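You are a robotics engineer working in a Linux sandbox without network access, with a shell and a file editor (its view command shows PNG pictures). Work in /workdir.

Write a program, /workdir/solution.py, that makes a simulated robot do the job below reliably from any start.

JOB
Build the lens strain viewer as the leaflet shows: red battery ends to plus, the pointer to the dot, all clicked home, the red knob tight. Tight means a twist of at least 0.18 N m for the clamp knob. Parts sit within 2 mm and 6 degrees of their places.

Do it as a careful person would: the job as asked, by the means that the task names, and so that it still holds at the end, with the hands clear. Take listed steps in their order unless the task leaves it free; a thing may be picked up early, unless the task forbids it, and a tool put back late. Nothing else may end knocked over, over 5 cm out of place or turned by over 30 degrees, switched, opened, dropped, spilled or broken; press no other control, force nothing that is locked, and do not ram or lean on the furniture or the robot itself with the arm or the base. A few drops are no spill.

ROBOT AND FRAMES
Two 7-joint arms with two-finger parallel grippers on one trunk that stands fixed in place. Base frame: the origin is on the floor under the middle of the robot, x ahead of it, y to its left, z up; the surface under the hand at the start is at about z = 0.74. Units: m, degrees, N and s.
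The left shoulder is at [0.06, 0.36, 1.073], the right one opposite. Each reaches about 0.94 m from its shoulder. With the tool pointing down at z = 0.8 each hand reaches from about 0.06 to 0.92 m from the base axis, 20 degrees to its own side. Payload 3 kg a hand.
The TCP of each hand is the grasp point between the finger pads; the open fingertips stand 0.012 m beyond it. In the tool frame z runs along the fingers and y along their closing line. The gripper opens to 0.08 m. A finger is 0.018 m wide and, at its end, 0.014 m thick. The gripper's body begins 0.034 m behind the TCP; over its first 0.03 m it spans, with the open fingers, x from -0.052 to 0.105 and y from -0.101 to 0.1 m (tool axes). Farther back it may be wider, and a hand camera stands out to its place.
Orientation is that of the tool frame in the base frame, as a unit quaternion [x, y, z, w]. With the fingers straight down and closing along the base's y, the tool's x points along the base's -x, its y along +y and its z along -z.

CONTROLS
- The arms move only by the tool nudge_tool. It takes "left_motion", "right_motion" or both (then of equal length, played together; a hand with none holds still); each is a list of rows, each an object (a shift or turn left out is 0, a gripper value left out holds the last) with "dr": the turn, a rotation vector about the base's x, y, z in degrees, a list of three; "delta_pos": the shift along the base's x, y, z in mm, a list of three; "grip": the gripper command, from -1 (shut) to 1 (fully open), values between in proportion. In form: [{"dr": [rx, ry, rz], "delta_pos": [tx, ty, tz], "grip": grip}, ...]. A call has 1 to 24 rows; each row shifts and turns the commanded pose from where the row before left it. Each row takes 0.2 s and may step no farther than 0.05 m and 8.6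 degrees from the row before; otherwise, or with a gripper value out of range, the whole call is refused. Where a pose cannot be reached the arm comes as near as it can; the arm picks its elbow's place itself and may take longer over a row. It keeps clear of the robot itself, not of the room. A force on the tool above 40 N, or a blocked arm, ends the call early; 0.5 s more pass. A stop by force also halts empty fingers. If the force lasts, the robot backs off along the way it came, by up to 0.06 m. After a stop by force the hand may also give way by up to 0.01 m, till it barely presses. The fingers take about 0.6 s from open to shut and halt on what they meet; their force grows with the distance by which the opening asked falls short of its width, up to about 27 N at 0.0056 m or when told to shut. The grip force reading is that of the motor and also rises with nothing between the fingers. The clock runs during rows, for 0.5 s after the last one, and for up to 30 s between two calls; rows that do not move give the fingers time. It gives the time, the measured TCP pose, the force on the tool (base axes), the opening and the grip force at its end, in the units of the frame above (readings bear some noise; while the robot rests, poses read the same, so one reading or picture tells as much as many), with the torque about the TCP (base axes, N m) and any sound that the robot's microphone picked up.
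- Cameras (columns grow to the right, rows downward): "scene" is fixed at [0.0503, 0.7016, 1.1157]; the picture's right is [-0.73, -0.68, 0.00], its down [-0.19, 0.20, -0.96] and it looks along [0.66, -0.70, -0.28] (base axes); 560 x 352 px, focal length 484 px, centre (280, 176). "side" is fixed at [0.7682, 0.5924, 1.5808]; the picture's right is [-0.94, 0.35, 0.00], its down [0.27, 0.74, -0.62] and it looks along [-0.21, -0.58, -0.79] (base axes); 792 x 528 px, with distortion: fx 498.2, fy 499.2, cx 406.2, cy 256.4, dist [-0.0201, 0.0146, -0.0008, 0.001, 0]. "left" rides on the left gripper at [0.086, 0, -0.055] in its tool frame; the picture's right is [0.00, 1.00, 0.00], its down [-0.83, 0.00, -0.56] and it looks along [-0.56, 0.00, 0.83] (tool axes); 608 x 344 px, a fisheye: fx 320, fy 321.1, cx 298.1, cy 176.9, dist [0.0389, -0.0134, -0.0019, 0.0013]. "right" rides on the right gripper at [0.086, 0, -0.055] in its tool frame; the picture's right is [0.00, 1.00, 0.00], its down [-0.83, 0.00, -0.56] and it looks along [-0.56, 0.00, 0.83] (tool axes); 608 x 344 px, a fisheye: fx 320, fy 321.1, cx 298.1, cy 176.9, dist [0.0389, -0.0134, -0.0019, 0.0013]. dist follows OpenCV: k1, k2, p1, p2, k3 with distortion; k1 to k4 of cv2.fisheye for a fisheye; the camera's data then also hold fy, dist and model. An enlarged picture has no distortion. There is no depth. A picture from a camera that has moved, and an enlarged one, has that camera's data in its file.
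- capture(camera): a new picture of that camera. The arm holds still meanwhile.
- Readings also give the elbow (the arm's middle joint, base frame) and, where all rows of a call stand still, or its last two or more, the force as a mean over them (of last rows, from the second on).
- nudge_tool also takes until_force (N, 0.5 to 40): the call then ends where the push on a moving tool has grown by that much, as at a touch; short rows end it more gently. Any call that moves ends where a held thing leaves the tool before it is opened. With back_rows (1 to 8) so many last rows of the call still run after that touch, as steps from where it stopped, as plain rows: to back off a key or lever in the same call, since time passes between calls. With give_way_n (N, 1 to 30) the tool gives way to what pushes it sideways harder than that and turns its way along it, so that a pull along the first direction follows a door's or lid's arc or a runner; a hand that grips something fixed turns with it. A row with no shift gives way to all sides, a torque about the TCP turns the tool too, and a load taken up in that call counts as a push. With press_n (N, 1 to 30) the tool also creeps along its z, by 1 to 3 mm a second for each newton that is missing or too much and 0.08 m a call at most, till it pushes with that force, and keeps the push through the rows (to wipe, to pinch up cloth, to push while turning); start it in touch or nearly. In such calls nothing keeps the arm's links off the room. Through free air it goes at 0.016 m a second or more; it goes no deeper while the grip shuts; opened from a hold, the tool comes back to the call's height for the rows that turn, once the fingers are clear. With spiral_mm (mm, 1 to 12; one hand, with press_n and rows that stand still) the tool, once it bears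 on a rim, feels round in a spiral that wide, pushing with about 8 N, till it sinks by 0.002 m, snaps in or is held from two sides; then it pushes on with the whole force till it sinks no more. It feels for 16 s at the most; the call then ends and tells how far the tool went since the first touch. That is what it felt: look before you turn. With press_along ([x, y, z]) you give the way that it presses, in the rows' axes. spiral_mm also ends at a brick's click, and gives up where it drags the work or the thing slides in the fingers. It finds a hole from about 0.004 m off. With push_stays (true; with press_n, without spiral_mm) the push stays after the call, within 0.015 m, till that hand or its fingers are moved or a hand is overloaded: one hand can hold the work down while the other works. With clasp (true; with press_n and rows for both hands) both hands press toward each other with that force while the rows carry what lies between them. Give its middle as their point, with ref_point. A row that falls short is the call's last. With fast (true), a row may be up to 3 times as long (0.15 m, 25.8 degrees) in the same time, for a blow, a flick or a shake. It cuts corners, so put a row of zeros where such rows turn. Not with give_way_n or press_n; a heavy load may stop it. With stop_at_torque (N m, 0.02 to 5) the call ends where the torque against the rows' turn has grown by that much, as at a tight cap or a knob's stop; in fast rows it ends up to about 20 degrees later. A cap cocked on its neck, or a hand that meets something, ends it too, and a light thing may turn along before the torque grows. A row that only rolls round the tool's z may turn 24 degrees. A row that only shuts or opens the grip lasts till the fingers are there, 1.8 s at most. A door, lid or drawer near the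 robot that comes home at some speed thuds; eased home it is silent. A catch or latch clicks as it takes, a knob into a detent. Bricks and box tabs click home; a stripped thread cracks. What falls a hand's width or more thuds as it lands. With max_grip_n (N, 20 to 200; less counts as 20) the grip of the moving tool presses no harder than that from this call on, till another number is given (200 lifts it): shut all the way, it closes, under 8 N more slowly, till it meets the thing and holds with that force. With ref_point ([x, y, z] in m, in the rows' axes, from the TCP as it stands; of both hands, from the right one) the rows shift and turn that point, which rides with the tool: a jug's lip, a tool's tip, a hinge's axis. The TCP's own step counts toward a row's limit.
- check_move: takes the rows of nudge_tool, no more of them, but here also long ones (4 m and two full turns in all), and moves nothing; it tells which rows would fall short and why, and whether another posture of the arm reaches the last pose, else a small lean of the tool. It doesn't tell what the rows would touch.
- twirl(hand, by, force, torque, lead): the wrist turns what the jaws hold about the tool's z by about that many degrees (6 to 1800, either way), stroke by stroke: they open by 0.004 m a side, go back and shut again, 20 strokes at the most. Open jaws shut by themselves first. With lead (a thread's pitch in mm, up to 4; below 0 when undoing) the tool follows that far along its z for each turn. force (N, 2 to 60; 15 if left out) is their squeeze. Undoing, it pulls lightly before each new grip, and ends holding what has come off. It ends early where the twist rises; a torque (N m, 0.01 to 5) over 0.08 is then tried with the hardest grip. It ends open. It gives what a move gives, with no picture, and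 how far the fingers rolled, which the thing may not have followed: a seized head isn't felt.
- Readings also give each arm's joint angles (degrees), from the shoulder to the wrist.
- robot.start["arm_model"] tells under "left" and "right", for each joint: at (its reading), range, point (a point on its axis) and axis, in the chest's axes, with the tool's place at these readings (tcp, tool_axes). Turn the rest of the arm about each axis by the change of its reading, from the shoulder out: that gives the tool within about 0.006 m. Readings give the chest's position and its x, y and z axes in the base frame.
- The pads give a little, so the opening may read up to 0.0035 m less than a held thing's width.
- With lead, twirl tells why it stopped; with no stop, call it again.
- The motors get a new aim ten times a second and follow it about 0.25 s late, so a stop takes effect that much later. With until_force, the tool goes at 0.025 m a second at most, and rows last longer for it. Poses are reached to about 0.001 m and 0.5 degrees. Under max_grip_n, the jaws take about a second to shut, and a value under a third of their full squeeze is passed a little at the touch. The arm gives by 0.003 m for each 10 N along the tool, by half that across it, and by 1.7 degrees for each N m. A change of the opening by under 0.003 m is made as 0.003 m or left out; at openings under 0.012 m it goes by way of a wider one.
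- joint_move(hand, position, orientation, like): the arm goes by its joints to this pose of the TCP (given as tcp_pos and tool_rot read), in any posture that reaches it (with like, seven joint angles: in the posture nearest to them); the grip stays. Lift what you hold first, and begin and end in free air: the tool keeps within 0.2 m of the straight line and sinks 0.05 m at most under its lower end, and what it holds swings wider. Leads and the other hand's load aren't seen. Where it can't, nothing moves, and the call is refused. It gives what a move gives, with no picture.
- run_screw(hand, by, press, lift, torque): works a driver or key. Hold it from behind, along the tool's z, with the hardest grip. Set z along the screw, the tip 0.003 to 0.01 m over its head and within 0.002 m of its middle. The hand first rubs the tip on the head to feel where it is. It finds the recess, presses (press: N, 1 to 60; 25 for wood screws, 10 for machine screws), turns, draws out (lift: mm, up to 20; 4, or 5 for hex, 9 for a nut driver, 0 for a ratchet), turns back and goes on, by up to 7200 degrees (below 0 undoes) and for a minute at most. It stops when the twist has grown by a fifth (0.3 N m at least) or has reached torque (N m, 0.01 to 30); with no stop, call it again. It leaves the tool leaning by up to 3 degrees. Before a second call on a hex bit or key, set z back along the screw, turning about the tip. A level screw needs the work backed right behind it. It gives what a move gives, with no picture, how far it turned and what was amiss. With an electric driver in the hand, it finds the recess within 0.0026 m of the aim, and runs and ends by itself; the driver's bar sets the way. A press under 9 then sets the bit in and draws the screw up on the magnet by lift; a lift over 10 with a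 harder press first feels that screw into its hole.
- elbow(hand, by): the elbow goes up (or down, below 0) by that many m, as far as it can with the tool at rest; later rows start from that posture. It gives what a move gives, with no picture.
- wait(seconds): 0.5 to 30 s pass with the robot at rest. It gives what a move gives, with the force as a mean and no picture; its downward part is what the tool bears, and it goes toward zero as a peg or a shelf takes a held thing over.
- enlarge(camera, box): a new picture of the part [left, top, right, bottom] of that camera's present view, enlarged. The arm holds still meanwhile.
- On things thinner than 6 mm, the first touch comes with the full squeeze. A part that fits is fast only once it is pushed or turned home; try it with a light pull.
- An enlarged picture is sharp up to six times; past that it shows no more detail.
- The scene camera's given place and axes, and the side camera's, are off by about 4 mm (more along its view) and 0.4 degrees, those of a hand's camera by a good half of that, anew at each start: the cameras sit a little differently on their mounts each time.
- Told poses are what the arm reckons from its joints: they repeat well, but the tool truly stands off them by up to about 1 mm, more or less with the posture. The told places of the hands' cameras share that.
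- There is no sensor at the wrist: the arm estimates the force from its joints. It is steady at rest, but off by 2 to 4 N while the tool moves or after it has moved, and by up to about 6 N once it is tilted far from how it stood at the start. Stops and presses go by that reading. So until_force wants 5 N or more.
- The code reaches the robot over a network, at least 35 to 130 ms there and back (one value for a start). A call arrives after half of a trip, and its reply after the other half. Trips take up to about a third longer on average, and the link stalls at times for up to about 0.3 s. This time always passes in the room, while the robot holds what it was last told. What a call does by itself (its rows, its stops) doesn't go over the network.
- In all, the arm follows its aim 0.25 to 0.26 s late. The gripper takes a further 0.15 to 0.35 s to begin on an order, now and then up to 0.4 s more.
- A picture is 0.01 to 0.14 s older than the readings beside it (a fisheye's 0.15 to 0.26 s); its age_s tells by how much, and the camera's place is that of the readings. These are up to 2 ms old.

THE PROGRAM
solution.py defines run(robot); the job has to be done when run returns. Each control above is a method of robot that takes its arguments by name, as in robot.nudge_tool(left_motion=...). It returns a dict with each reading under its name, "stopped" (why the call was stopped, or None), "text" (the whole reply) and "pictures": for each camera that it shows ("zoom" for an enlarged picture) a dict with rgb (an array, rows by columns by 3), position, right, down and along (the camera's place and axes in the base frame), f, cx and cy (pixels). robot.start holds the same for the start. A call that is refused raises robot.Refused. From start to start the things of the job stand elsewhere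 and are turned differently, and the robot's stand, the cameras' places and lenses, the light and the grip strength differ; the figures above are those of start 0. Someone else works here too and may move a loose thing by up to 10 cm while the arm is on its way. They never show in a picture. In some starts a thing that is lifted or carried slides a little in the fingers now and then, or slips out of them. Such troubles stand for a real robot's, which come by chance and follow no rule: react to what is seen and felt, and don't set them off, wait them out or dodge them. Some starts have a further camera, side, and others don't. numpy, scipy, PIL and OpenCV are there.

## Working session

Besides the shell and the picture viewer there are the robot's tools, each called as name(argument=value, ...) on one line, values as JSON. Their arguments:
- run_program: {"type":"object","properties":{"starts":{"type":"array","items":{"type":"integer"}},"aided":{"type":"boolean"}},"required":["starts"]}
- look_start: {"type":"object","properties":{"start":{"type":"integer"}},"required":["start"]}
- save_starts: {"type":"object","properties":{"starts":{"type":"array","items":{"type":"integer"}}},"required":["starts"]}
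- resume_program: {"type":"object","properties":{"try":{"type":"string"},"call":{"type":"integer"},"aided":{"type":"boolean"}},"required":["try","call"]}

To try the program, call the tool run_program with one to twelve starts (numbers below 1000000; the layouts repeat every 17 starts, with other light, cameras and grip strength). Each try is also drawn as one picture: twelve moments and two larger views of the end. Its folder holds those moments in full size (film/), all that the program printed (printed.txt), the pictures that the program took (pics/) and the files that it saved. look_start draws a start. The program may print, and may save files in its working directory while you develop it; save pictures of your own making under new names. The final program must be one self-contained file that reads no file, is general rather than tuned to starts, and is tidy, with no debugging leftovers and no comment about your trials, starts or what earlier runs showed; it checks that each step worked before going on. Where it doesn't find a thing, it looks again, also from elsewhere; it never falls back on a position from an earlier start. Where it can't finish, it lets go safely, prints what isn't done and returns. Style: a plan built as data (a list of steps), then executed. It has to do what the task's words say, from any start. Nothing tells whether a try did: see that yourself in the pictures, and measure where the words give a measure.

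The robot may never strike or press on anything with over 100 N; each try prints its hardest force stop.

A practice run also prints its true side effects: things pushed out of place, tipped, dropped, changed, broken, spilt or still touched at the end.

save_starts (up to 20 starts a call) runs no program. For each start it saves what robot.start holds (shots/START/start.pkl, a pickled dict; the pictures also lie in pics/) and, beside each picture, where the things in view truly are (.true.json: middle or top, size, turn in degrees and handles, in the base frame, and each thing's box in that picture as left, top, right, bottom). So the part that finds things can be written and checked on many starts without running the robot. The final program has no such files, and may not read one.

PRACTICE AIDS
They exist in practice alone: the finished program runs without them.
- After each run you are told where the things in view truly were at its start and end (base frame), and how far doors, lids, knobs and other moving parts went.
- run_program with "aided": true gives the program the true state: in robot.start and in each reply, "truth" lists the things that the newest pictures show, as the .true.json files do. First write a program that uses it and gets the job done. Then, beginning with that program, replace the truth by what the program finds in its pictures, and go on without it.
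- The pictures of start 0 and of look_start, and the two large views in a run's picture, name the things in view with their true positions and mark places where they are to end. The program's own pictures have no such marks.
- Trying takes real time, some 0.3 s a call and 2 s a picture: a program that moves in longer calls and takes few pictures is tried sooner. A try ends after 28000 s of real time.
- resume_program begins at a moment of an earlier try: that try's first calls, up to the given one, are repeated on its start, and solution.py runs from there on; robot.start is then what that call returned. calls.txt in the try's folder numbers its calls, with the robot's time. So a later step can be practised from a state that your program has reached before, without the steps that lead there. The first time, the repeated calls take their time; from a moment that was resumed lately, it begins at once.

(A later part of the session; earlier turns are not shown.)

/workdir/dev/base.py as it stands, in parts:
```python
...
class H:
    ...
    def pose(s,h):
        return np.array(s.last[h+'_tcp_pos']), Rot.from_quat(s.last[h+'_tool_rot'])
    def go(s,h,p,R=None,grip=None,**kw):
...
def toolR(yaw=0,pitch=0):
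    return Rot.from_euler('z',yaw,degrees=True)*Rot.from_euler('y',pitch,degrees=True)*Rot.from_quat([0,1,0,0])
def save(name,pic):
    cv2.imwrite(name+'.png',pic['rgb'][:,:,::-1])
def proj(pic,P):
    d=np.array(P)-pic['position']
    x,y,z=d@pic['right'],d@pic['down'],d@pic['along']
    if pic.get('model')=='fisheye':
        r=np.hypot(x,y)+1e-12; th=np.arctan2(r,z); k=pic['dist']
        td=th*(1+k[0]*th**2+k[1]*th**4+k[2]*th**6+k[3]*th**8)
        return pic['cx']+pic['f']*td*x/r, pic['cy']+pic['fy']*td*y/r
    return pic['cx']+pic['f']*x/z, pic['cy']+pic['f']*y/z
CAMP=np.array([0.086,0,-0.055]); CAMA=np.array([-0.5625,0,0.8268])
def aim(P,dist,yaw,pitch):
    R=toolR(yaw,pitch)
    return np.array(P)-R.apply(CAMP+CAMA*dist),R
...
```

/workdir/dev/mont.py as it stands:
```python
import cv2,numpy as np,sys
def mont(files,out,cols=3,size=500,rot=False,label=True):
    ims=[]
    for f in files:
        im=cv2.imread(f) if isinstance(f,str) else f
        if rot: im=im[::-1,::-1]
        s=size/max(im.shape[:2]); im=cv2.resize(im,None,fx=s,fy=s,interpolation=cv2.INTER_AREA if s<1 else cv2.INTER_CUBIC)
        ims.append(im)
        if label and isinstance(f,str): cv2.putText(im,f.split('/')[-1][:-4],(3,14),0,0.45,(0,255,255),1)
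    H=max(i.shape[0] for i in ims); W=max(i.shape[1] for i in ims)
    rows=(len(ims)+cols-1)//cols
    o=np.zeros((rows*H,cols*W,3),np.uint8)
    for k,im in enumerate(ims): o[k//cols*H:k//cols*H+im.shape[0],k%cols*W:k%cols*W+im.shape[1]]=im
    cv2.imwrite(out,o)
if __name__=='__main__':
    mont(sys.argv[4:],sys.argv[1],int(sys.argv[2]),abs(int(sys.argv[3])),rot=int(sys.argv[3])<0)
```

View /workdir/pics/m.png

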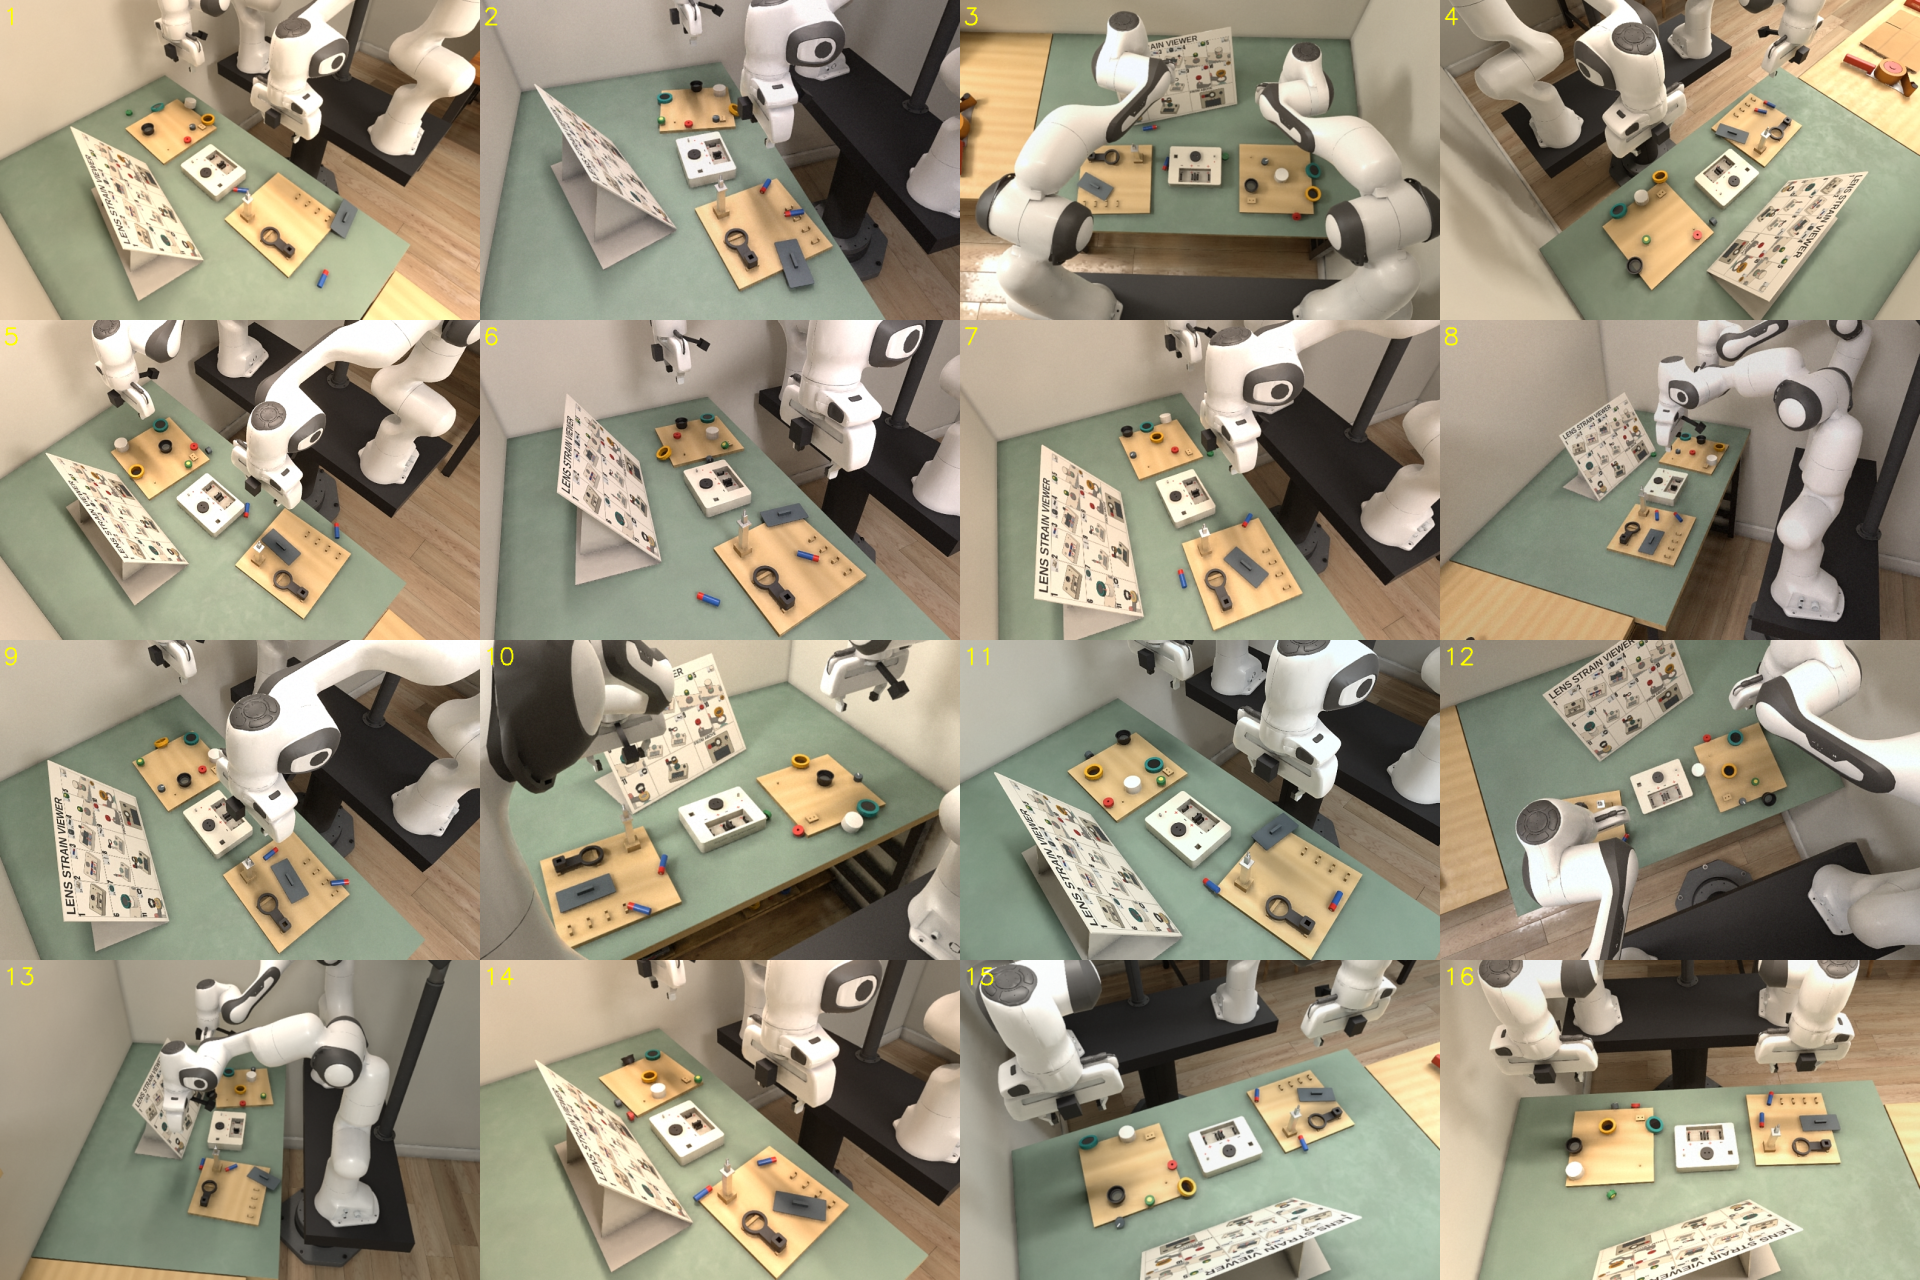

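```bash
cd /workdir; ls -l --time-style=full-iso runs/004_start0/pics | awk '{print $7,$9}' | sed -n '2p;12p;40p;$p'; cat >> dev/base.py <<'E'
def frame(z,x):
    z=np.array(z,float); z/=np.linalg.norm(z); x=np.array(x,float); x=x-z*(x@z); x/=np.linalg.norm(x)
    return Rot.from_matrix(np.c_[x,np.cross(z,x),z])
def brief(r,h):
    return ' '.join(str(r.get(k)) for k in ('clock','stopped',h+'_tcp_pos',h+'_tool_rot',h+'_force',h+'_finger_gap',h+'_finger_force',h+'_joint angles'))
def still(h,hand,n=3,**row):
    h.last=h.r.nudge_tool(**{hand+'_motion':[dict(row) or {'delta_pos':[0,0,0]}]*n}); return h.last
E
cat dev/base.py > solution.py; cat >> solution.py <<'E'
import time
def run(robot):
    h=H(robot); t0=time.time()
    for g in (1,0,-0.5,-1):
        still(h,'right',6,grip=g); print(brief(h.last,'right'))
        r=robot.enlarge(camera='right',box=[148,250,448,344]); save('f_%s'%g,r['pictures']['zoom']); print(r['text'],{a:b for a,b in r['pictures']['zoom'].items() if a!='rgb'})
    try:
        r=robot.enlarge(camera='right',box=[248,280,348,380]); save('f_out',r['pictures']['zoom']); print(r['text'],{a:b for a,b in r['pictures']['zoom'].items() if a!='rgb'})
    except robot.Refused as e: print('refused',e)
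    still(h,'right',6,grip=-0.35)
    C=np.array([0.5,0,1.05])
    RR=frame([0,1,0],[-1,0,0]); RL=frame([0,-1,0],[0,0,1])
    h.go('right',C+[0,-0.1,0],RR); print(brief(h.last,'right'))
    h.go('left',C+[0,0.15,0],RL); print(brief(h.last,'left'))
    r=robot.enlarge(camera='left',box=[148,50,448,344]); save('g0',r['pictures']['zoom'])
    h.go('right',C,RR); print(brief(h.last,'right'))
    print(robot.check_move(left_motion=[{'delta_pos':[0,-15,0]}]*10)['text'])
    h.go('left',C+[0,0.04,0],RL,grip=0); print(brief(h.last,'left'))
    h.go('left',C+[0,0.0,0],RL,until_force=8); print(h.last['text'])
    r=robot.enlarge(camera='left',box=[148,250,448,344]); save('g1',r['pictures']['zoom'])
    r=robot.capture(camera='side'); u,v=proj(r['pictures']['side'],C)
    save('g2',robot.enlarge(camera='side',box=[u-100,v-70,u+100,v+70])['pictures']['zoom'])
    u,v=proj(robot.start['pictures']['scene'],C)
    save('g3',robot.enlarge(camera='scene',box=[u-120,max(0,v-70),u+120,v+70])['pictures']['zoom'])
    print(time.time()-t0)
E
```

```text
00:00:00.000000000 000_left.json
00:00:00.000000000 003_zoom.json
00:00:00.000000000 049_zoom.json
00:00:00.000000000 077_zoom.png
```

run_program(starts=[0])

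```text
start 0: the program ran to its end; ended at 23 s after 21 calls; force stops 0; side effects: none; picture: runs/005_start0/film.png
truly, at the start (base frame, m): diffuser cup middle [0.573, -0.337, 0.766], turned 91.0 degrees; teal filter ring middle [0.618, -0.41, 0.757], turned 25.0 degrees; filter arm middle [0.724, 0.327, 0.771], turned -90.0 degrees; yellow filter ring middle [0.768, -0.153, 0.757], turned -171.0 degrees; eyepiece middle [0.738, -0.425, 0.762], turned 6.0 degrees; battery middle [0.496, 0.246, 0.747], turned -68.0 degrees; battery middle [0.527, 0.183, 0.759], turned -126.0 degrees; battery cover middle [0.625, 0.266, 0.761], turned 72.0 degrees; lamp module middle [0.814, -0.254, 0.751], turned -55.0 degrees; square column middle [0.719, 0.205, 0.821], turned -90.0 degrees; clamp knob middle [0.673, -0.139, 0.75], turned 157.0 degrees; dimmer knob middle [0.643, -0.341, 0.76], turned -157.0 degrees; right strain viewer parts board middle [0.645, -0.278, 0.75], turned -85.0 degrees; left strain viewer parts board middle [0.649, 0.285, 0.755], turned -90.0 degrees; viewer housing middle [0.679, 0.005, 0.764], turned -90.0 degrees
truly, at the end (base frame, m): diffuser cup middle [0.573, -0.337, 0.766], turned 91.0 degrees; teal filter ring middle [0.618, -0.41, 0.757], turned 25.0 degrees; filter arm middle [0.724, 0.327, 0.771], turned -90.0 degrees; yellow filter ring middle [0.768, -0.153, 0.757], turned -171.0 degrees; eyepiece middle [0.738, -0.425, 0.762], turned 6.0 degrees; battery middle [0.496, 0.246, 0.747], turned -68.0 degrees; battery middle [0.527, 0.183, 0.759], turned -126.0 degrees; battery cover middle [0.625, 0.266, 0.761], turned 72.0 degrees; lamp module middle [0.814, -0.254, 0.751], turned -55.0 degrees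; square column middle [0.719, 0.205, 0.821], turned -90.0 degrees; clamp knob middle [0.673, -0.139, 0.75], turned 157.0 degrees; dimmer knob middle [0.643, -0.341, 0.76], turned -157.0 degrees; viewer housing middle [0.679, 0.005, 0.764], turned -90.0 degrees; right strain viewer parts board middle [0.645, -0.278, 0.75], turned -85.0 degrees; left strain viewer parts board middle [0.649, 0.285, 0.755], turned -90.0 degrees
f, cx and cy of its own {'position': array([ 0.4265, -0.2723,  1.1062]), 'right': array([-3.e-04,  1.e+00,  1.e-04]), 'down': array([8.273e-01, 2.000e-04, 5.619e-01]), 'along': array([ 5.619e-01,  3.000e-04, -8.273e-01]), 'f': 550.5, 'cx': 304.1, 'cy': 71.5, 'age_s': 0.206}
6.7 None [0.5119, -0.2736, 1.051] [0.0, 1.0, 0.0, 0.0] [0.1, 0.0, 0.1] 0.0198 0.1 [6.3, -13.7, 4.4, 136.8, 1.2, 56.8, 9.8]
1.72 times; it has an f, cx and cy of its own {'position': array([ 0.4265, -0.2723,  1.1062]), 'right': array([-3.e-04,  1.e+00,  1.e-04]), 'down': array([8.273e-01, 2.000e-04, 5.619e-01]), 'along': array([ 5.619e-01,  3.000e-04, -8.273e-01]), 'f': 550.5, 'cx': 304.1, 'cy': 71.5, 'age_s': 0.197}
8.8 None [0.5119, -0.2736, 1.051] [0.0, 1.0, 0.0, 0.0] [0.2, -0.1, 0.1] 0.0 21.4 [6.3, -13.7, 4.4, 136.8, 1.2, 56.8, 9.8]
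1.72 times; it has an f, cx and cy of its own {'position': array([ 0.4265, -0.2723,  1.1062]), 'right': array([-3.e-04,  1.e+00,  1.e-04]), 'down': array([8.273e-01, 2.000e-04, 5.619e-01]), 'along': array([ 5.619e-01,  3.000e-04, -8.273e-01]), 'f': 550.5, 'cx': 304.1, 'cy': 71.5, 'age_s': 0.192}
refused 380 is not a number from 0 to 344
14.2 None [0.5004, -0.0995, 1.0499] [0.0, 0.705, 0.709, 0.0] [-1.8, -1.4, 0.3] 0.0259 0.1 [17.9, 3.5, -10.2, 140.8, 96.8, 86.2, -54.4]
18.0 None [0.4999, 0.1502, 1.05] [0.5, -0.5, 0.5, 0.5] [0.8, 0.8, -1.9] 0.08 0.2 [2.1, 2.7, -1.7, 141.6, 90.4, 89.9, 35.8]
19.3 None [0.4993, 0.0, 1.049] [-0.001, 0.706, 0.708, -0.002] [-1.3, -2.1, -1.1] 0.0259 0.2 [24.3, 7.0, -3.0, 135.9, 107.5, 77.8, -54.7]
every row is in reach
20.6 None [0.4997, 0.0407, 1.0494] [0.499, -0.501, 0.499, 0.501] [-0.3, -0.5, -2.2] 0.04 0.1 [10.0, 5.2, 6.2, 138.3, 102.7, 80.2, 35.4]
clock: 22.8
left_tcp_pos: [0.4999, -0.001, 1.0508]
left_tool_rot: [0.501, -0.499, 0.501, 0.499]
left_force: [0.0, -0.3, -2.3]
left_moment: [-0.07, -0.09, -0.15]
left_finger_gap: 0.04
left_finger_force: 0.0
left_joint angles: [12.8, 6.8, 9.0, 135.9, 107.4, 76.1, 35.0]
left_elbow: [0.1721, 0.3209, 1.3772]
right_tcp_pos: [0.4993, 0.0001, 1.0492]
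right_tool_rot: [0.0, 0.706, 0.708, 0.0]
right_force: [-1.0, -1.1, -1.1]
right_moment: [0.22, -0.05, -0.03]
right_finger_gap: 0.0259
right_finger_force: 0.0
right_joint angles: [24.3, 6.9, -2.9, 135.9, 107.6, 77.7, -54.7]
right_elbow: [0.171, -0.314, 1.377]
left joints allow a turn about the tool's z of: [240.0, -80.0]
chest position: [-0.0002, 0.0002, 1.0731]
chest axes: [[1.0, 0.0, 0.0], [0.0, 1.0, 0.0], [0.0, 0.0, 1.0]]
19.120405912399292
```

```bash
cd /workdir; python3 dev/mont.py pics/m.png 3 600 runs/005_start0/{f_1,f_-0.5,g0,g1,g2,g3}.png
```

```text
(no output)
```

View /workdir/pics/m.png

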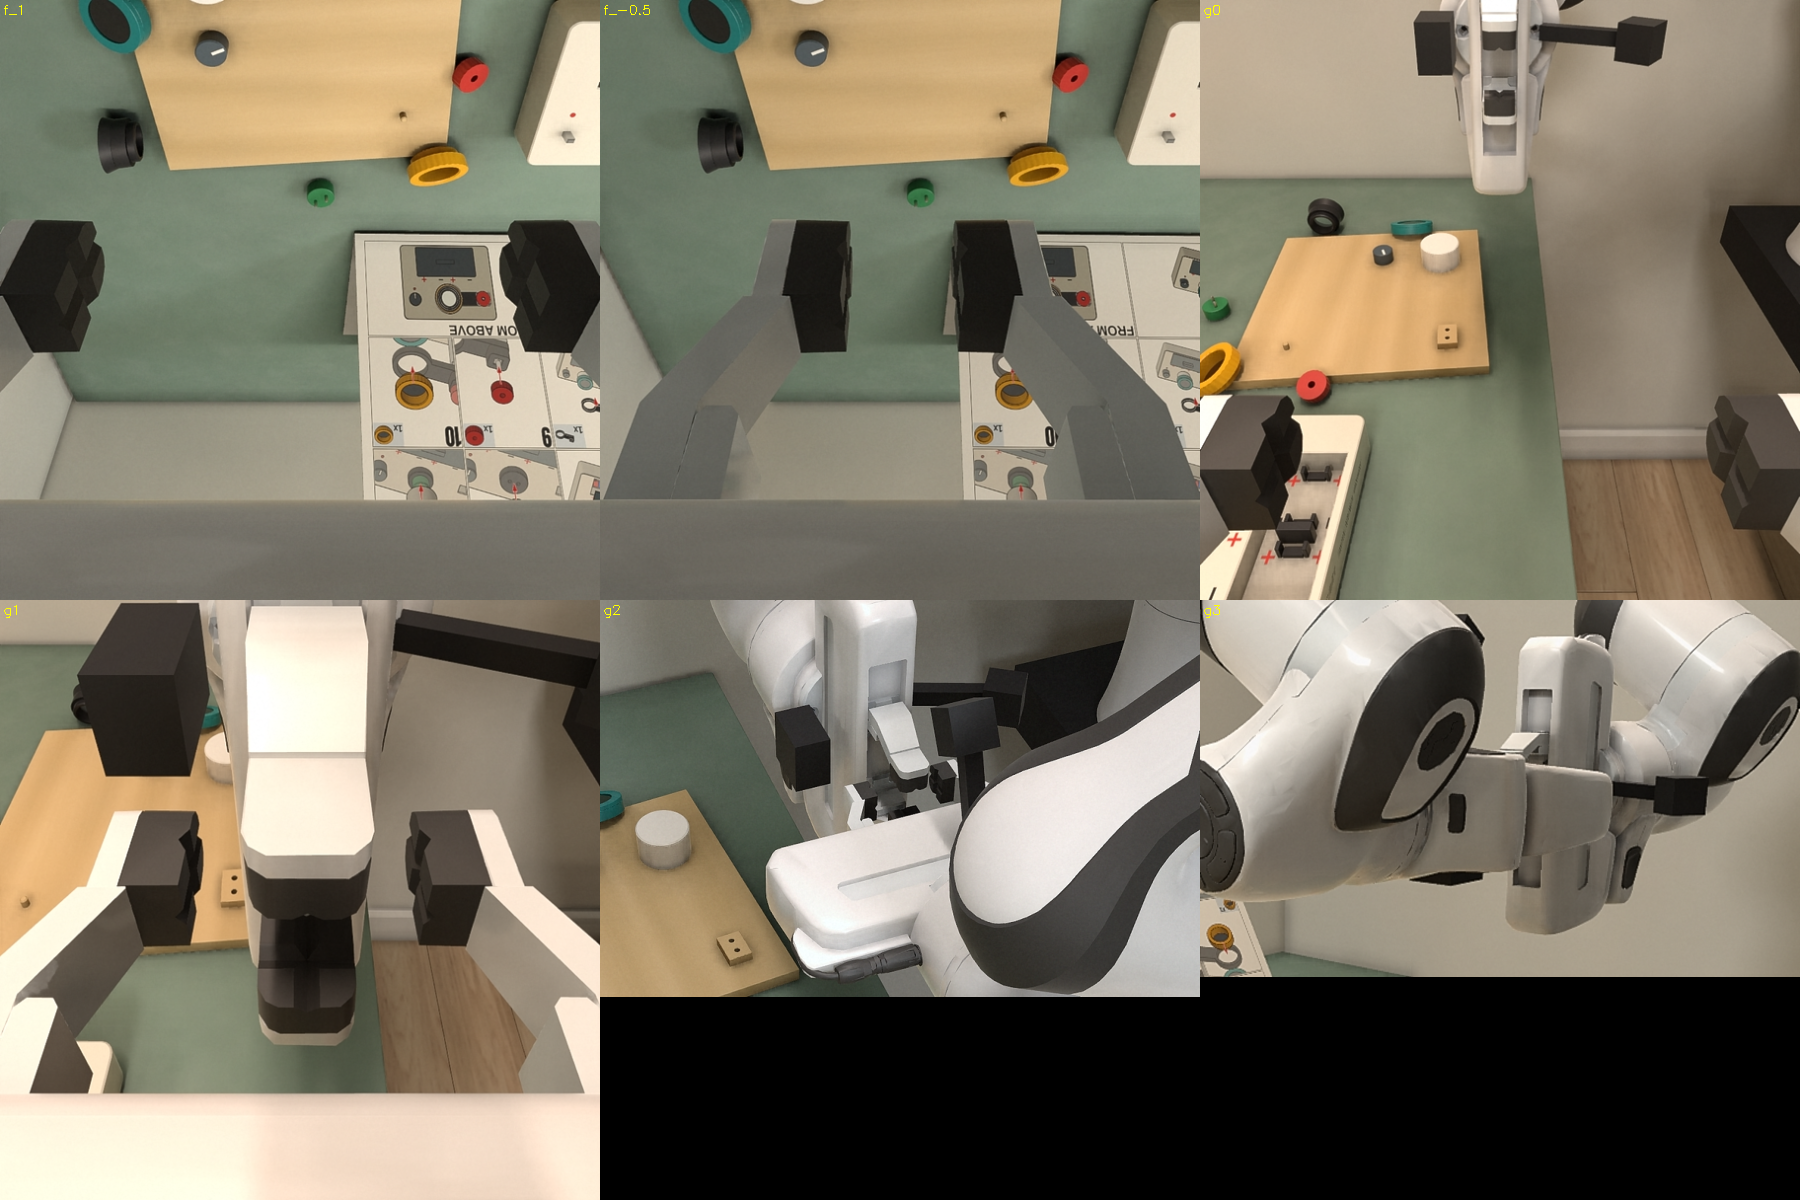

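```bash
cd /workdir; cat >> dev/base.py <<'E'
LOG=[]
def shot(h,cam,tag,box=None,half=100,P=None):
    still(h,cam,2)
    if box is None:
        c=(298,177)
        if P is not None:
            p,R=h.pose(cam)
            pic=dict(h.r.start['pictures'][cam]); pic['position']=p+R.apply(CAMP); pic['along']=R.apply(CAMA); pic['right']=R.apply([0,1,0]); pic['down']=np.cross(pic['along'],pic['right'])
            c=proj(pic,P)
        hv=min(half,c[1],344-c[1])
        box=[c[0]-half,c[1]-hv,c[0]+half,c[1]+hv]
    r=h.r.enlarge(camera=cam,box=[float(b) for b in box])
    LOG.append(dict(tag=tag,cam=cam,pic=r['pictures']['zoom'],read={k:v for k,v in h.last.items() if k not in('pictures','text')},truth=r.get('truth')))
    return r['pictures']['zoom']
def dump(): pickle.dump(LOG,open('log.pkl','wb'))
E
cat dev/base.py > solution.py; cat >> solution.py <<'E'
def run(robot):
    h=H(robot)
    T={t['name']:t for t in robot.start['truth']}
    C=np.array(T['viewer housing']['centre'])+[0,0,0.006]
    for hand,sg in (('left',1),('right',-1)):
        home=h.pose(hand)
        for g in (1,0,-0.6):
            still(h,hand,6,grip=g); shot(h,hand,'fing',box=[130,250,466,344])
        still(h,hand,6,grip=1)
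        for d,yaw,pitch in [(0.25,0,34),(0.2,0,0),(0.25,-60*sg,10),(0.25,-110*sg,10),(0.25,50*sg,10),(0.17,0,20)]:
            p,R=aim(C,d,yaw,pitch)
            h.go(hand,[*h.pose(hand)[0][:2],1.0]); h.go(hand,[p[0],p[1],1.0],R); h.go(hand,p,R)
            shot(h,hand,'housing',half=35/d)
        h.go(hand,[*h.pose(hand)[0][:2],1.0]); h.go(hand,[0.5,0.35*sg,1.05],home[1])
    # hand seen from the side
    P=np.array([0.5,-0.1,1.1])
    still(h,'right',6,grip=-0.25)
    for yaw in (0,90):
        h.go('right',P,toolR(yaw,0))
        p,R=aim(P+[0,0,0.04],0.33,0,0)
        R=frame(Rot.from_euler('x',-34.2,degrees=True).apply([0,-1,0]),[0,0,1]); 
        p=P+[0,0,0.034]-R.apply(CAMP+CAMA*0.35)
        h.go('left',p,R); print(brief(h.last,'left'))
        shot(h,'left','hand',half=115)
    dump()
E
```

```text
(no output)
```

run_program(starts=[0,13], aided=true)

```text
start 0: the program ran to its end; ended at 115 s after 93 calls; force stops 0; side effects: none; picture: runs/006_start0/film.png
truly, at the start (base frame, m): diffuser cup middle [0.573, -0.337, 0.766], turned 91.0 degrees; teal filter ring middle [0.618, -0.41, 0.757], turned 25.0 degrees; filter arm middle [0.724, 0.327, 0.771], turned -90.0 degrees; yellow filter ring middle [0.768, -0.153, 0.757], turned -171.0 degrees; eyepiece middle [0.738, -0.425, 0.762], turned 6.0 degrees; battery middle [0.496, 0.246, 0.747], turned -68.0 degrees; battery middle [0.527, 0.183, 0.759], turned -126.0 degrees; battery cover middle [0.625, 0.266, 0.761], turned 72.0 degrees; lamp module middle [0.814, -0.254, 0.751], turned -55.0 degrees; square column middle [0.719, 0.205, 0.821], turned -90.0 degrees; clamp knob middle [0.673, -0.139, 0.75], turned 157.0 degrees; dimmer knob middle [0.643, -0.341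, 0.76], turned -157.0 degrees; right strain viewer parts board middle [0.645, -0.278, 0.75], turned -85.0 degrees; left strain viewer parts board middle [0.649, 0.285, 0.755], turned -90.0 degrees; viewer housing middle [0.679, 0.005, 0.764], turned -90.0 degrees
truly, at the end (base frame, m): diffuser cup middle [0.573, -0.337, 0.766], turned 91.0 degrees; teal filter ring middle [0.618, -0.41, 0.757], turned 25.0 degrees; filter arm middle [0.724, 0.327, 0.771], turned -90.0 degrees; yellow filter ring middle [0.768, -0.153, 0.757], turned -171.0 degrees; eyepiece middle [0.738, -0.425, 0.762], turned 6.0 degrees; battery middle [0.496, 0.246, 0.747], turned -68.0 degrees; battery middle [0.527, 0.183, 0.759], turned -126.0 degrees; battery cover middle [0.625, 0.266, 0.761], turned 72.0 degrees; lamp module middle [0.814, -0.254, 0.751], turned -55.0 degrees; square column middle [0.719, 0.205, 0.821], turned -90.0 degrees; clamp knob middle [0.673, -0.139, 0.75], turned 157.0 degrees; dimmer knob middle [0.643, -0.341, 0.76], turned -157.0 degrees; left strain viewer parts board middle [0.649, 0.285, 0.755], turned -90.0 degrees; viewer housing middle [0.679, 0.005, 0.764], turned -90.0 degrees; right strain viewer parts board middle [0.645, -0.278, 0.75], turned -85.0 degrees
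109.2 None [0.4999, 0.1574, 1.0935] [0.333, -0.332, 0.626, 0.622] [1.0, -1.6, -2.3] 0.08 0.0 [-4.2, 15.1, 2.5, 140.3, 104.0, 120.6, 28.9]
114.1 None [0.4999, 0.1551, 1.0935] [0.328, -0.33, 0.627, 0.625] [0.5, -1.9, -2.2] 0.08 0.1 [-4.1, 15.6, 2.8, 140.1, 104.3, 121.0, 28.6]

start 13: the program ran to its end; ended at 116 s after 93 calls; force stops 0; side effects: none; picture: runs/006_start13/film.png
truly, at the start (base frame, m): diffuser cup middle [0.409, -0.288, 0.766], turned -69.0 degrees; teal filter ring middle [0.519, -0.318, 0.758], turned 79.0 degrees; filter arm middle [0.513, 0.372, 0.771], turned -96.0 degrees; yellow filter ring middle [0.451, -0.194, 0.761], turned 26.0 degrees; eyepiece middle [0.571, -0.149, 0.76], turned -90.0 degrees; battery middle [0.557, 0.23, 0.747], turned 86.0 degrees; battery middle [0.443, 0.247, 0.759], turned 34.0 degrees; battery cover middle [0.317, 0.282, 0.761], turned -28.0 degrees; lamp module middle [0.345, -0.16, 0.764], turned -80.0 degrees; square column middle [0.494, 0.252, 0.821], turned -96.0 degrees; clamp knob middle [0.432, -0.107, 0.759], turned 40.0 degrees; dimmer knob middle [0.404, -0.35, 0.76], turned 177.0 degrees; strain viewer leaflet middle [0.719, -0.006, 0.873], turned -94.0 degrees; right strain viewer parts board middle [0.444, -0.229, 0.75], turned -80.0 degrees; left strain viewer parts board middle [0.434, 0.339, 0.755], turned -96.0 degrees; viewer housing middle [0.479, 0.055, 0.764], turned -90.0 degrees
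truly, at the end (base frame, m): diffuser cup middle [0.409, -0.288, 0.766], turned -69.0 degrees; teal filter ring middle [0.519, -0.318, 0.758], turned 79.0 degrees; filter arm middle [0.513, 0.372, 0.771], turned -96.0 degrees; yellow filter ring middle [0.451, -0.194, 0.761], turned 26.0 degrees; eyepiece middle [0.571, -0.149, 0.76], turned -90.0 degrees; battery middle [0.557, 0.23, 0.747], turned 86.0 degrees; battery middle [0.443, 0.247, 0.759], turned 34.0 degrees; battery cover middle [0.317, 0.282, 0.761], turned -28.0 degrees; lamp module middle [0.345, -0.16, 0.764], turned -80.0 degrees; square column middle [0.494, 0.252, 0.821], turned -96.0 degrees; clamp knob middle [0.432, -0.107, 0.759], turned 40.0 degrees; dimmer knob middle [0.404, -0.35, 0.76], turned 177.0 degrees; viewer housing middle [0.479, 0.055, 0.764], turned -90.0 degrees; strain viewer leaflet middle [0.719, -0.006, 0.873], turned -94.0 degrees; right strain viewer parts board middle [0.444, -0.229, 0.75], turned -80.0 degrees; left strain viewer parts board middle [0.434, 0.339, 0.755], turned -96.0 degrees
108.8 None [0.4989, 0.1576, 1.0944] [0.333, -0.329, 0.624, 0.626] [0.5, -0.6, -3.1] 0.08 0.0 [-0.4, 15.0, -1.4, 140.6, 104.7, 121.7, 29.5]
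114.5 None [0.499, 0.1558, 1.0938] [0.331, -0.332, 0.625, 0.624] [0.5, 1.4, -3.1] 0.08 0.1 [-0.2, 15.3, -1.3, 140.2, 104.5, 121.6, 28.9]
```

```bash
cd /workdir; cat > dev/tools.py <<'E'
import numpy as np, cv2, pickle, sys
from scipy.spatial.transform import Rotation as Rot
sys.path.insert(0,'/workdir/dev')
from mont import mont
def pproj(pic,P):
    d=np.asarray(P)-pic['position']
    z=d@pic['along']
    return np.stack([pic['cx']+pic['f']*(d@pic['right'])/z, pic['cy']+pic['f']*(d@pic['down'])/z],-1)
def ortho(pic,O,U,V,ur,vr,res,grid=0.01,gain=1.0):
    us=np.arange(ur[0],ur[1],res); vs=np.arange(vr[1],vr[0],-res)
    P=np.array(O)+us[None,:,None]*np.array(U)+vs[:,None,None]*np.array(V)
    q=pproj(pic,P).astype(np.float32)-0.5
    im=cv2.remap(np.ascontiguousarray(pic['rgb'][:,:,::-1]),q[...,0],q[...,1],cv2.INTER_CUBIC)
    if gain!=1: im=(255*(im/255.)**(1/gain)).astype(np.uint8)
    if grid:
        ov=im.copy()
        for u in np.arange(np.ceil(ur[0]/grid),ur[1]/grid):
            x=int(round((u*grid-ur[0])/res)); cv2.line(ov,(x,0),(x,im.shape[0]),(255,255,0),1); cv2.putText(im,'%g'%round(u*grid*1000,1),(x+1,10),0,0.35,(0,255,255),1); cv2.putText(ov,'%g'%round(u*grid*1000,1),(x+1,10),0,0.35,(0,255,255),1)
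        for v in np.arange(np.ceil(vr[0]/grid),vr[1]/grid):
            y=int(round((vr[1]-v*grid)/res)); cv2.line(ov,(0,y),(im.shape[1],y),(255,255,0),1); cv2.putText(im,'%g'%round(v*grid*1000,1),(1,y-1),0,0.35,(0,255,255),1); cv2.putText(ov,'%g'%round(v*grid*1000,1),(1,y-1),0,0.35,(0,255,255),1)
        im=cv2.addWeighted(im,0.7,ov,0.3,0)
    return im
E
python3 - <<'E'
import sys; sys.path.insert(0,'dev')
from tools import *
L=pickle.load(open('runs/006_start13/log.pkl','rb'))
ims=[]
for k,e in enumerate([e for e in L if e['tag']=='hand']):
    p=np.array(e['read']['right_tcp_pos']); R=Rot.from_quat(e['read']['right_tool_rot']).as_matrix()
    ims.append(ortho(e['pic'],p,R[:,k],-R[:,2],(-0.12,0.12),(-0.03,0.17),0.0003))
cv2.imwrite('pics/m.png',np.hstack(ims))
mont([e['pic']['rgb'][:,:,::-1] for e in L if e['tag']=='housing'],'pics/m2.png',6,300)
E
```

```text
(no output)
```

View /workdir/pics/m.png

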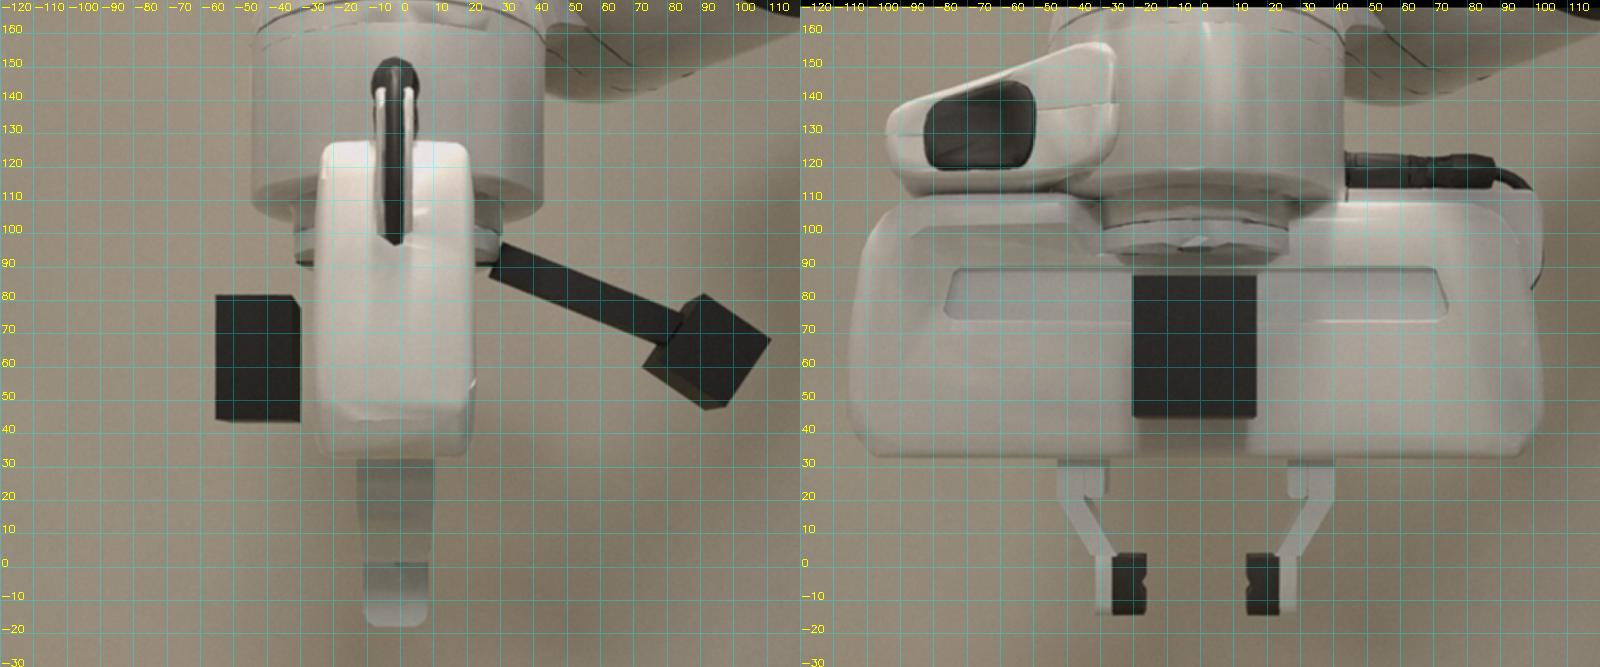

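View /workdir/pics/m2.png

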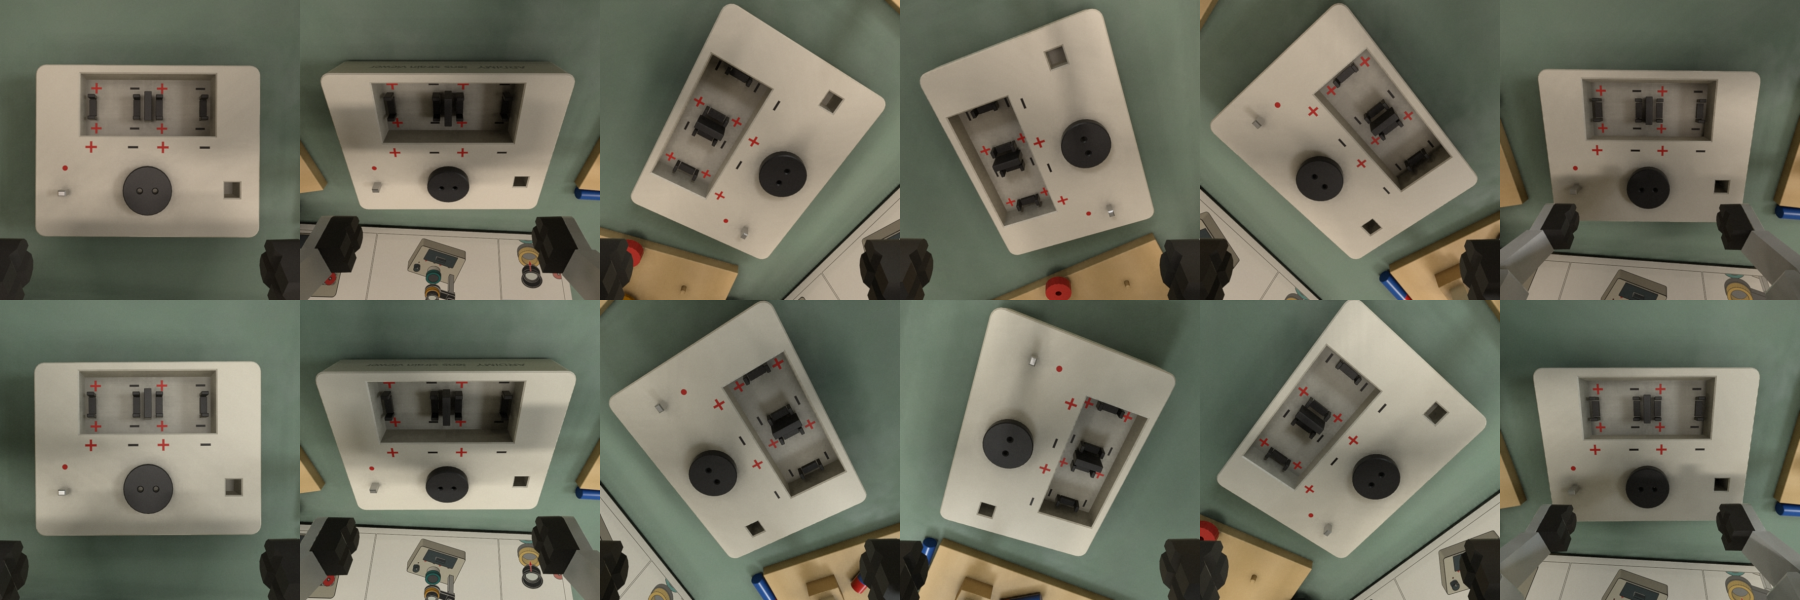

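```bash
cd /workdir; cat > dev/ba.py <<'E'
import sys; sys.path.insert(0,'/workdir/dev')
from tools import *
from scipy.optimize import least_squares
def marks(pic,C,z,pts,kinds,res=0.0002):
    out={}
    for k,(p,kind) in enumerate(zip(pts,kinds)):
        O=np.array([C[0]+p[0],C[1]+p[1],z+p[2]])
        im=ortho(pic,O,[1,0,0],[0,1,0],(-0.011,0.011),(-0.011,0.011),res,grid=0).astype(np.float32)+1
        if kind=='r': s=np.log(im[...,2]/im[...,1])
        else: s=-np.log(im.mean(2))
        bg=np.median(s); top=np.percentile(s,99.5)
        m=(s>(bg+top)/2).astype(np.uint8)
        n,lab,st,cen=cv2.connectedComponentsWithStats(m)
        best=None
        for i in range(1,n):
            a=st[i,4]*res*res*1e6
            if a<8 or a>45 or st[i,0]==0 or st[i,1]==0 or st[i,0]+st[i,2]==m.shape[1] or st[i,1]+st[i,3]==m.shape[0]: continue
            d=np.hypot(*(cen[i]-55))
            if best is None or d<best[0]: best=(d,i,a)
        if best and top-bg>0.3:
            c=cen[best[1]]; P=O+[-0.011+c[0]*res,0.011-c[1]*res,0]
            out[k]=pproj(pic,P)
    return out
def corrected(pic,d):
    R=np.c_[pic['right'],pic['down'],pic['along']]
    U,_,Vt=np.linalg.svd(R); R=U@Vt
    q=dict(pic); q['position']=pic['position']+R@d[:3]; R2=R@Rot.from_rotvec(d[3:6]).as_matrix()
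    q['right'],q['down'],q['along']=R2.T
    if len(d)>6: q['f']=pic['f']*(1+d[6])
    return q
PTS=np.array([[-0.002,-0.045,0],[-0.002,0.012,0],[0.015,-0.066,0],[-0.002,-0.012,0],[-0.002,0.045,0]]); KINDS='rrrkk'
def calib(L,verbose=True,fixpts=None):
    E=[e for e in L if e['tag']=='housing']
    C=[t for t in E[0]['truth'] if t['name']=='viewer housing'][0]['centre']
    obs=[marks(e['pic'],C,0.776,PTS,KINDS) for e in E]
    def res(x):
        P=x[12:].reshape(-1,3); r=[]
        for e,o in zip(E,obs):
            q=corrected(e['pic'],x[:6] if e['cam']=='left' else x[6:12])
            for k,uv in o.items():
                r+=list((pproj(q,P[k])-uv)/q['f']*np.linalg.norm(P[k]-q['position'])*1000)
        return np.array(r)
    x0=np.r_[np.zeros(12),(PTS+[C[0],C[1],0.776]).ravel()]
    s=least_squares(res,x0,loss='soft_l1',f_scale=0.3,x_scale=0.001)
    if verbose:
        np.set_printoptions(precision=2,suppress=True,linewidth=200)
        print([len(o) for o in obs],'rms',np.sqrt(np.mean(res(s.x)**2)))
        print('left',s.x[:3]*1000,np.degrees(s.x[3:6]),'right',s.x[6:9]*1000,np.degrees(s.x[9:12]))
        print((s.x[12:].reshape(-1,3)-[C[0],C[1],0])*1000)
        r=res(s.x); i=0
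        for o in obs: print(r[i:i+2*len(o)].reshape(-1,2).mean(0),r[i:i+2*len(o)].reshape(-1,2).std(0)); i+=2*len(o)
    return s.x,E,C
if __name__=='__main__':
    for f in sys.argv[1:]:
        x,E,C=calib(pickle.load(open(f,'rb')))
E
python3 dev/ba.py runs/006_start0/log.pkl runs/006_start13/log.pkl
```

```text
[5, 5, 5, 5, 5, 5, 5, 5, 5, 5, 5, 5] rms 0.4926815442316065
left [0.69 2.55 1.18] [ 0.07 -0.31  0.08] right [-1.38 -0.33 -2.64] [-0.39  0.12 -0.02]
[[ -2.1  -44.2  779.54]
 [ -2.19  12.56 779.69]
 [ 14.77 -64.82 779.24]
 [ -2.19 -10.99 779.73]
 [ -2.21  45.67 779.7 ]]
[0.15 0.08] [0.09 0.02]
[0.34 0.14] [0.24 0.07]
[-0.39 -0.72] [0.03 0.07]
[-0.89 -0.18] [0.12 0.05]
[0.29 0.87] [0.02 0.06]
[ 0.02 -0.05] [0.34 0.05]
[-0.18  0.12] [0.25 0.02]
[-0.34  0.29] [0.15 0.04]
[-0.1  -0.84] [0.05 0.1 ]
[ 0.29 -1.14] [0.03 0.08]
[0.32 0.68] [0.14 0.24]
[-0.01 -0.02] [0.05 0.02]
[5, 5, 5, 5, 5, 5, 5, 5, 5, 5, 5, 5] rms 0.5103644751857532
left [ 2.56 -2.81 -0.96] [-0.25 -0.43  2.18] right [2.78 0.31 1.92] [ 0.07 -0.14  2.24]
[[ -5.61 -44.16 777.76]
 [ -3.52  13.26 778.34]
 [ 10.62 -65.61 777.5 ]
 [ -4.4  -10.63 778.14]
 [ -2.27  46.76 778.67]]
[ 0.39 -0.7 ] [0.12 0.15]
[-0.06  0.07] [0.16 0.23]
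[-0.39  0.  ] [0.09 0.1 ]
[-0.57  0.82] [0.09 0.42]
[ 1.27 -0.01] [0.11 0.11]
[ 0.01 -0.02] [0.11 0.09]
[0.2  0.57] [0.08 0.1 ]
[ 0.02 -0.01] [0.15 0.05]
[-0.38 -0.23] [0.13 0.17]
[-0.49 -0.84] [0.17 0.23]
[0.83 0.19] [0.17 0.02]
[0.02 0.04] [0.09 0.18]
```

```bash
cd /workdir; python3 - <<'E'
import sys; sys.path.insert(0,'dev')
from ba import *
x,E,C=calib(pickle.load(open('runs/006_start0/log.pkl','rb')),False)
q=corrected(E[0]['pic'],x[:6])
im=ortho(q,[C[0],C[1]+0.0007,0.7796],[0,-1,0],[1,0,0],(-0.095,0.095),(-0.075,0.075),0.000125,grid=0.01,gain=1.3)
cv2.imwrite('pics/m.png',im)
E
```

```text
(no output)
```

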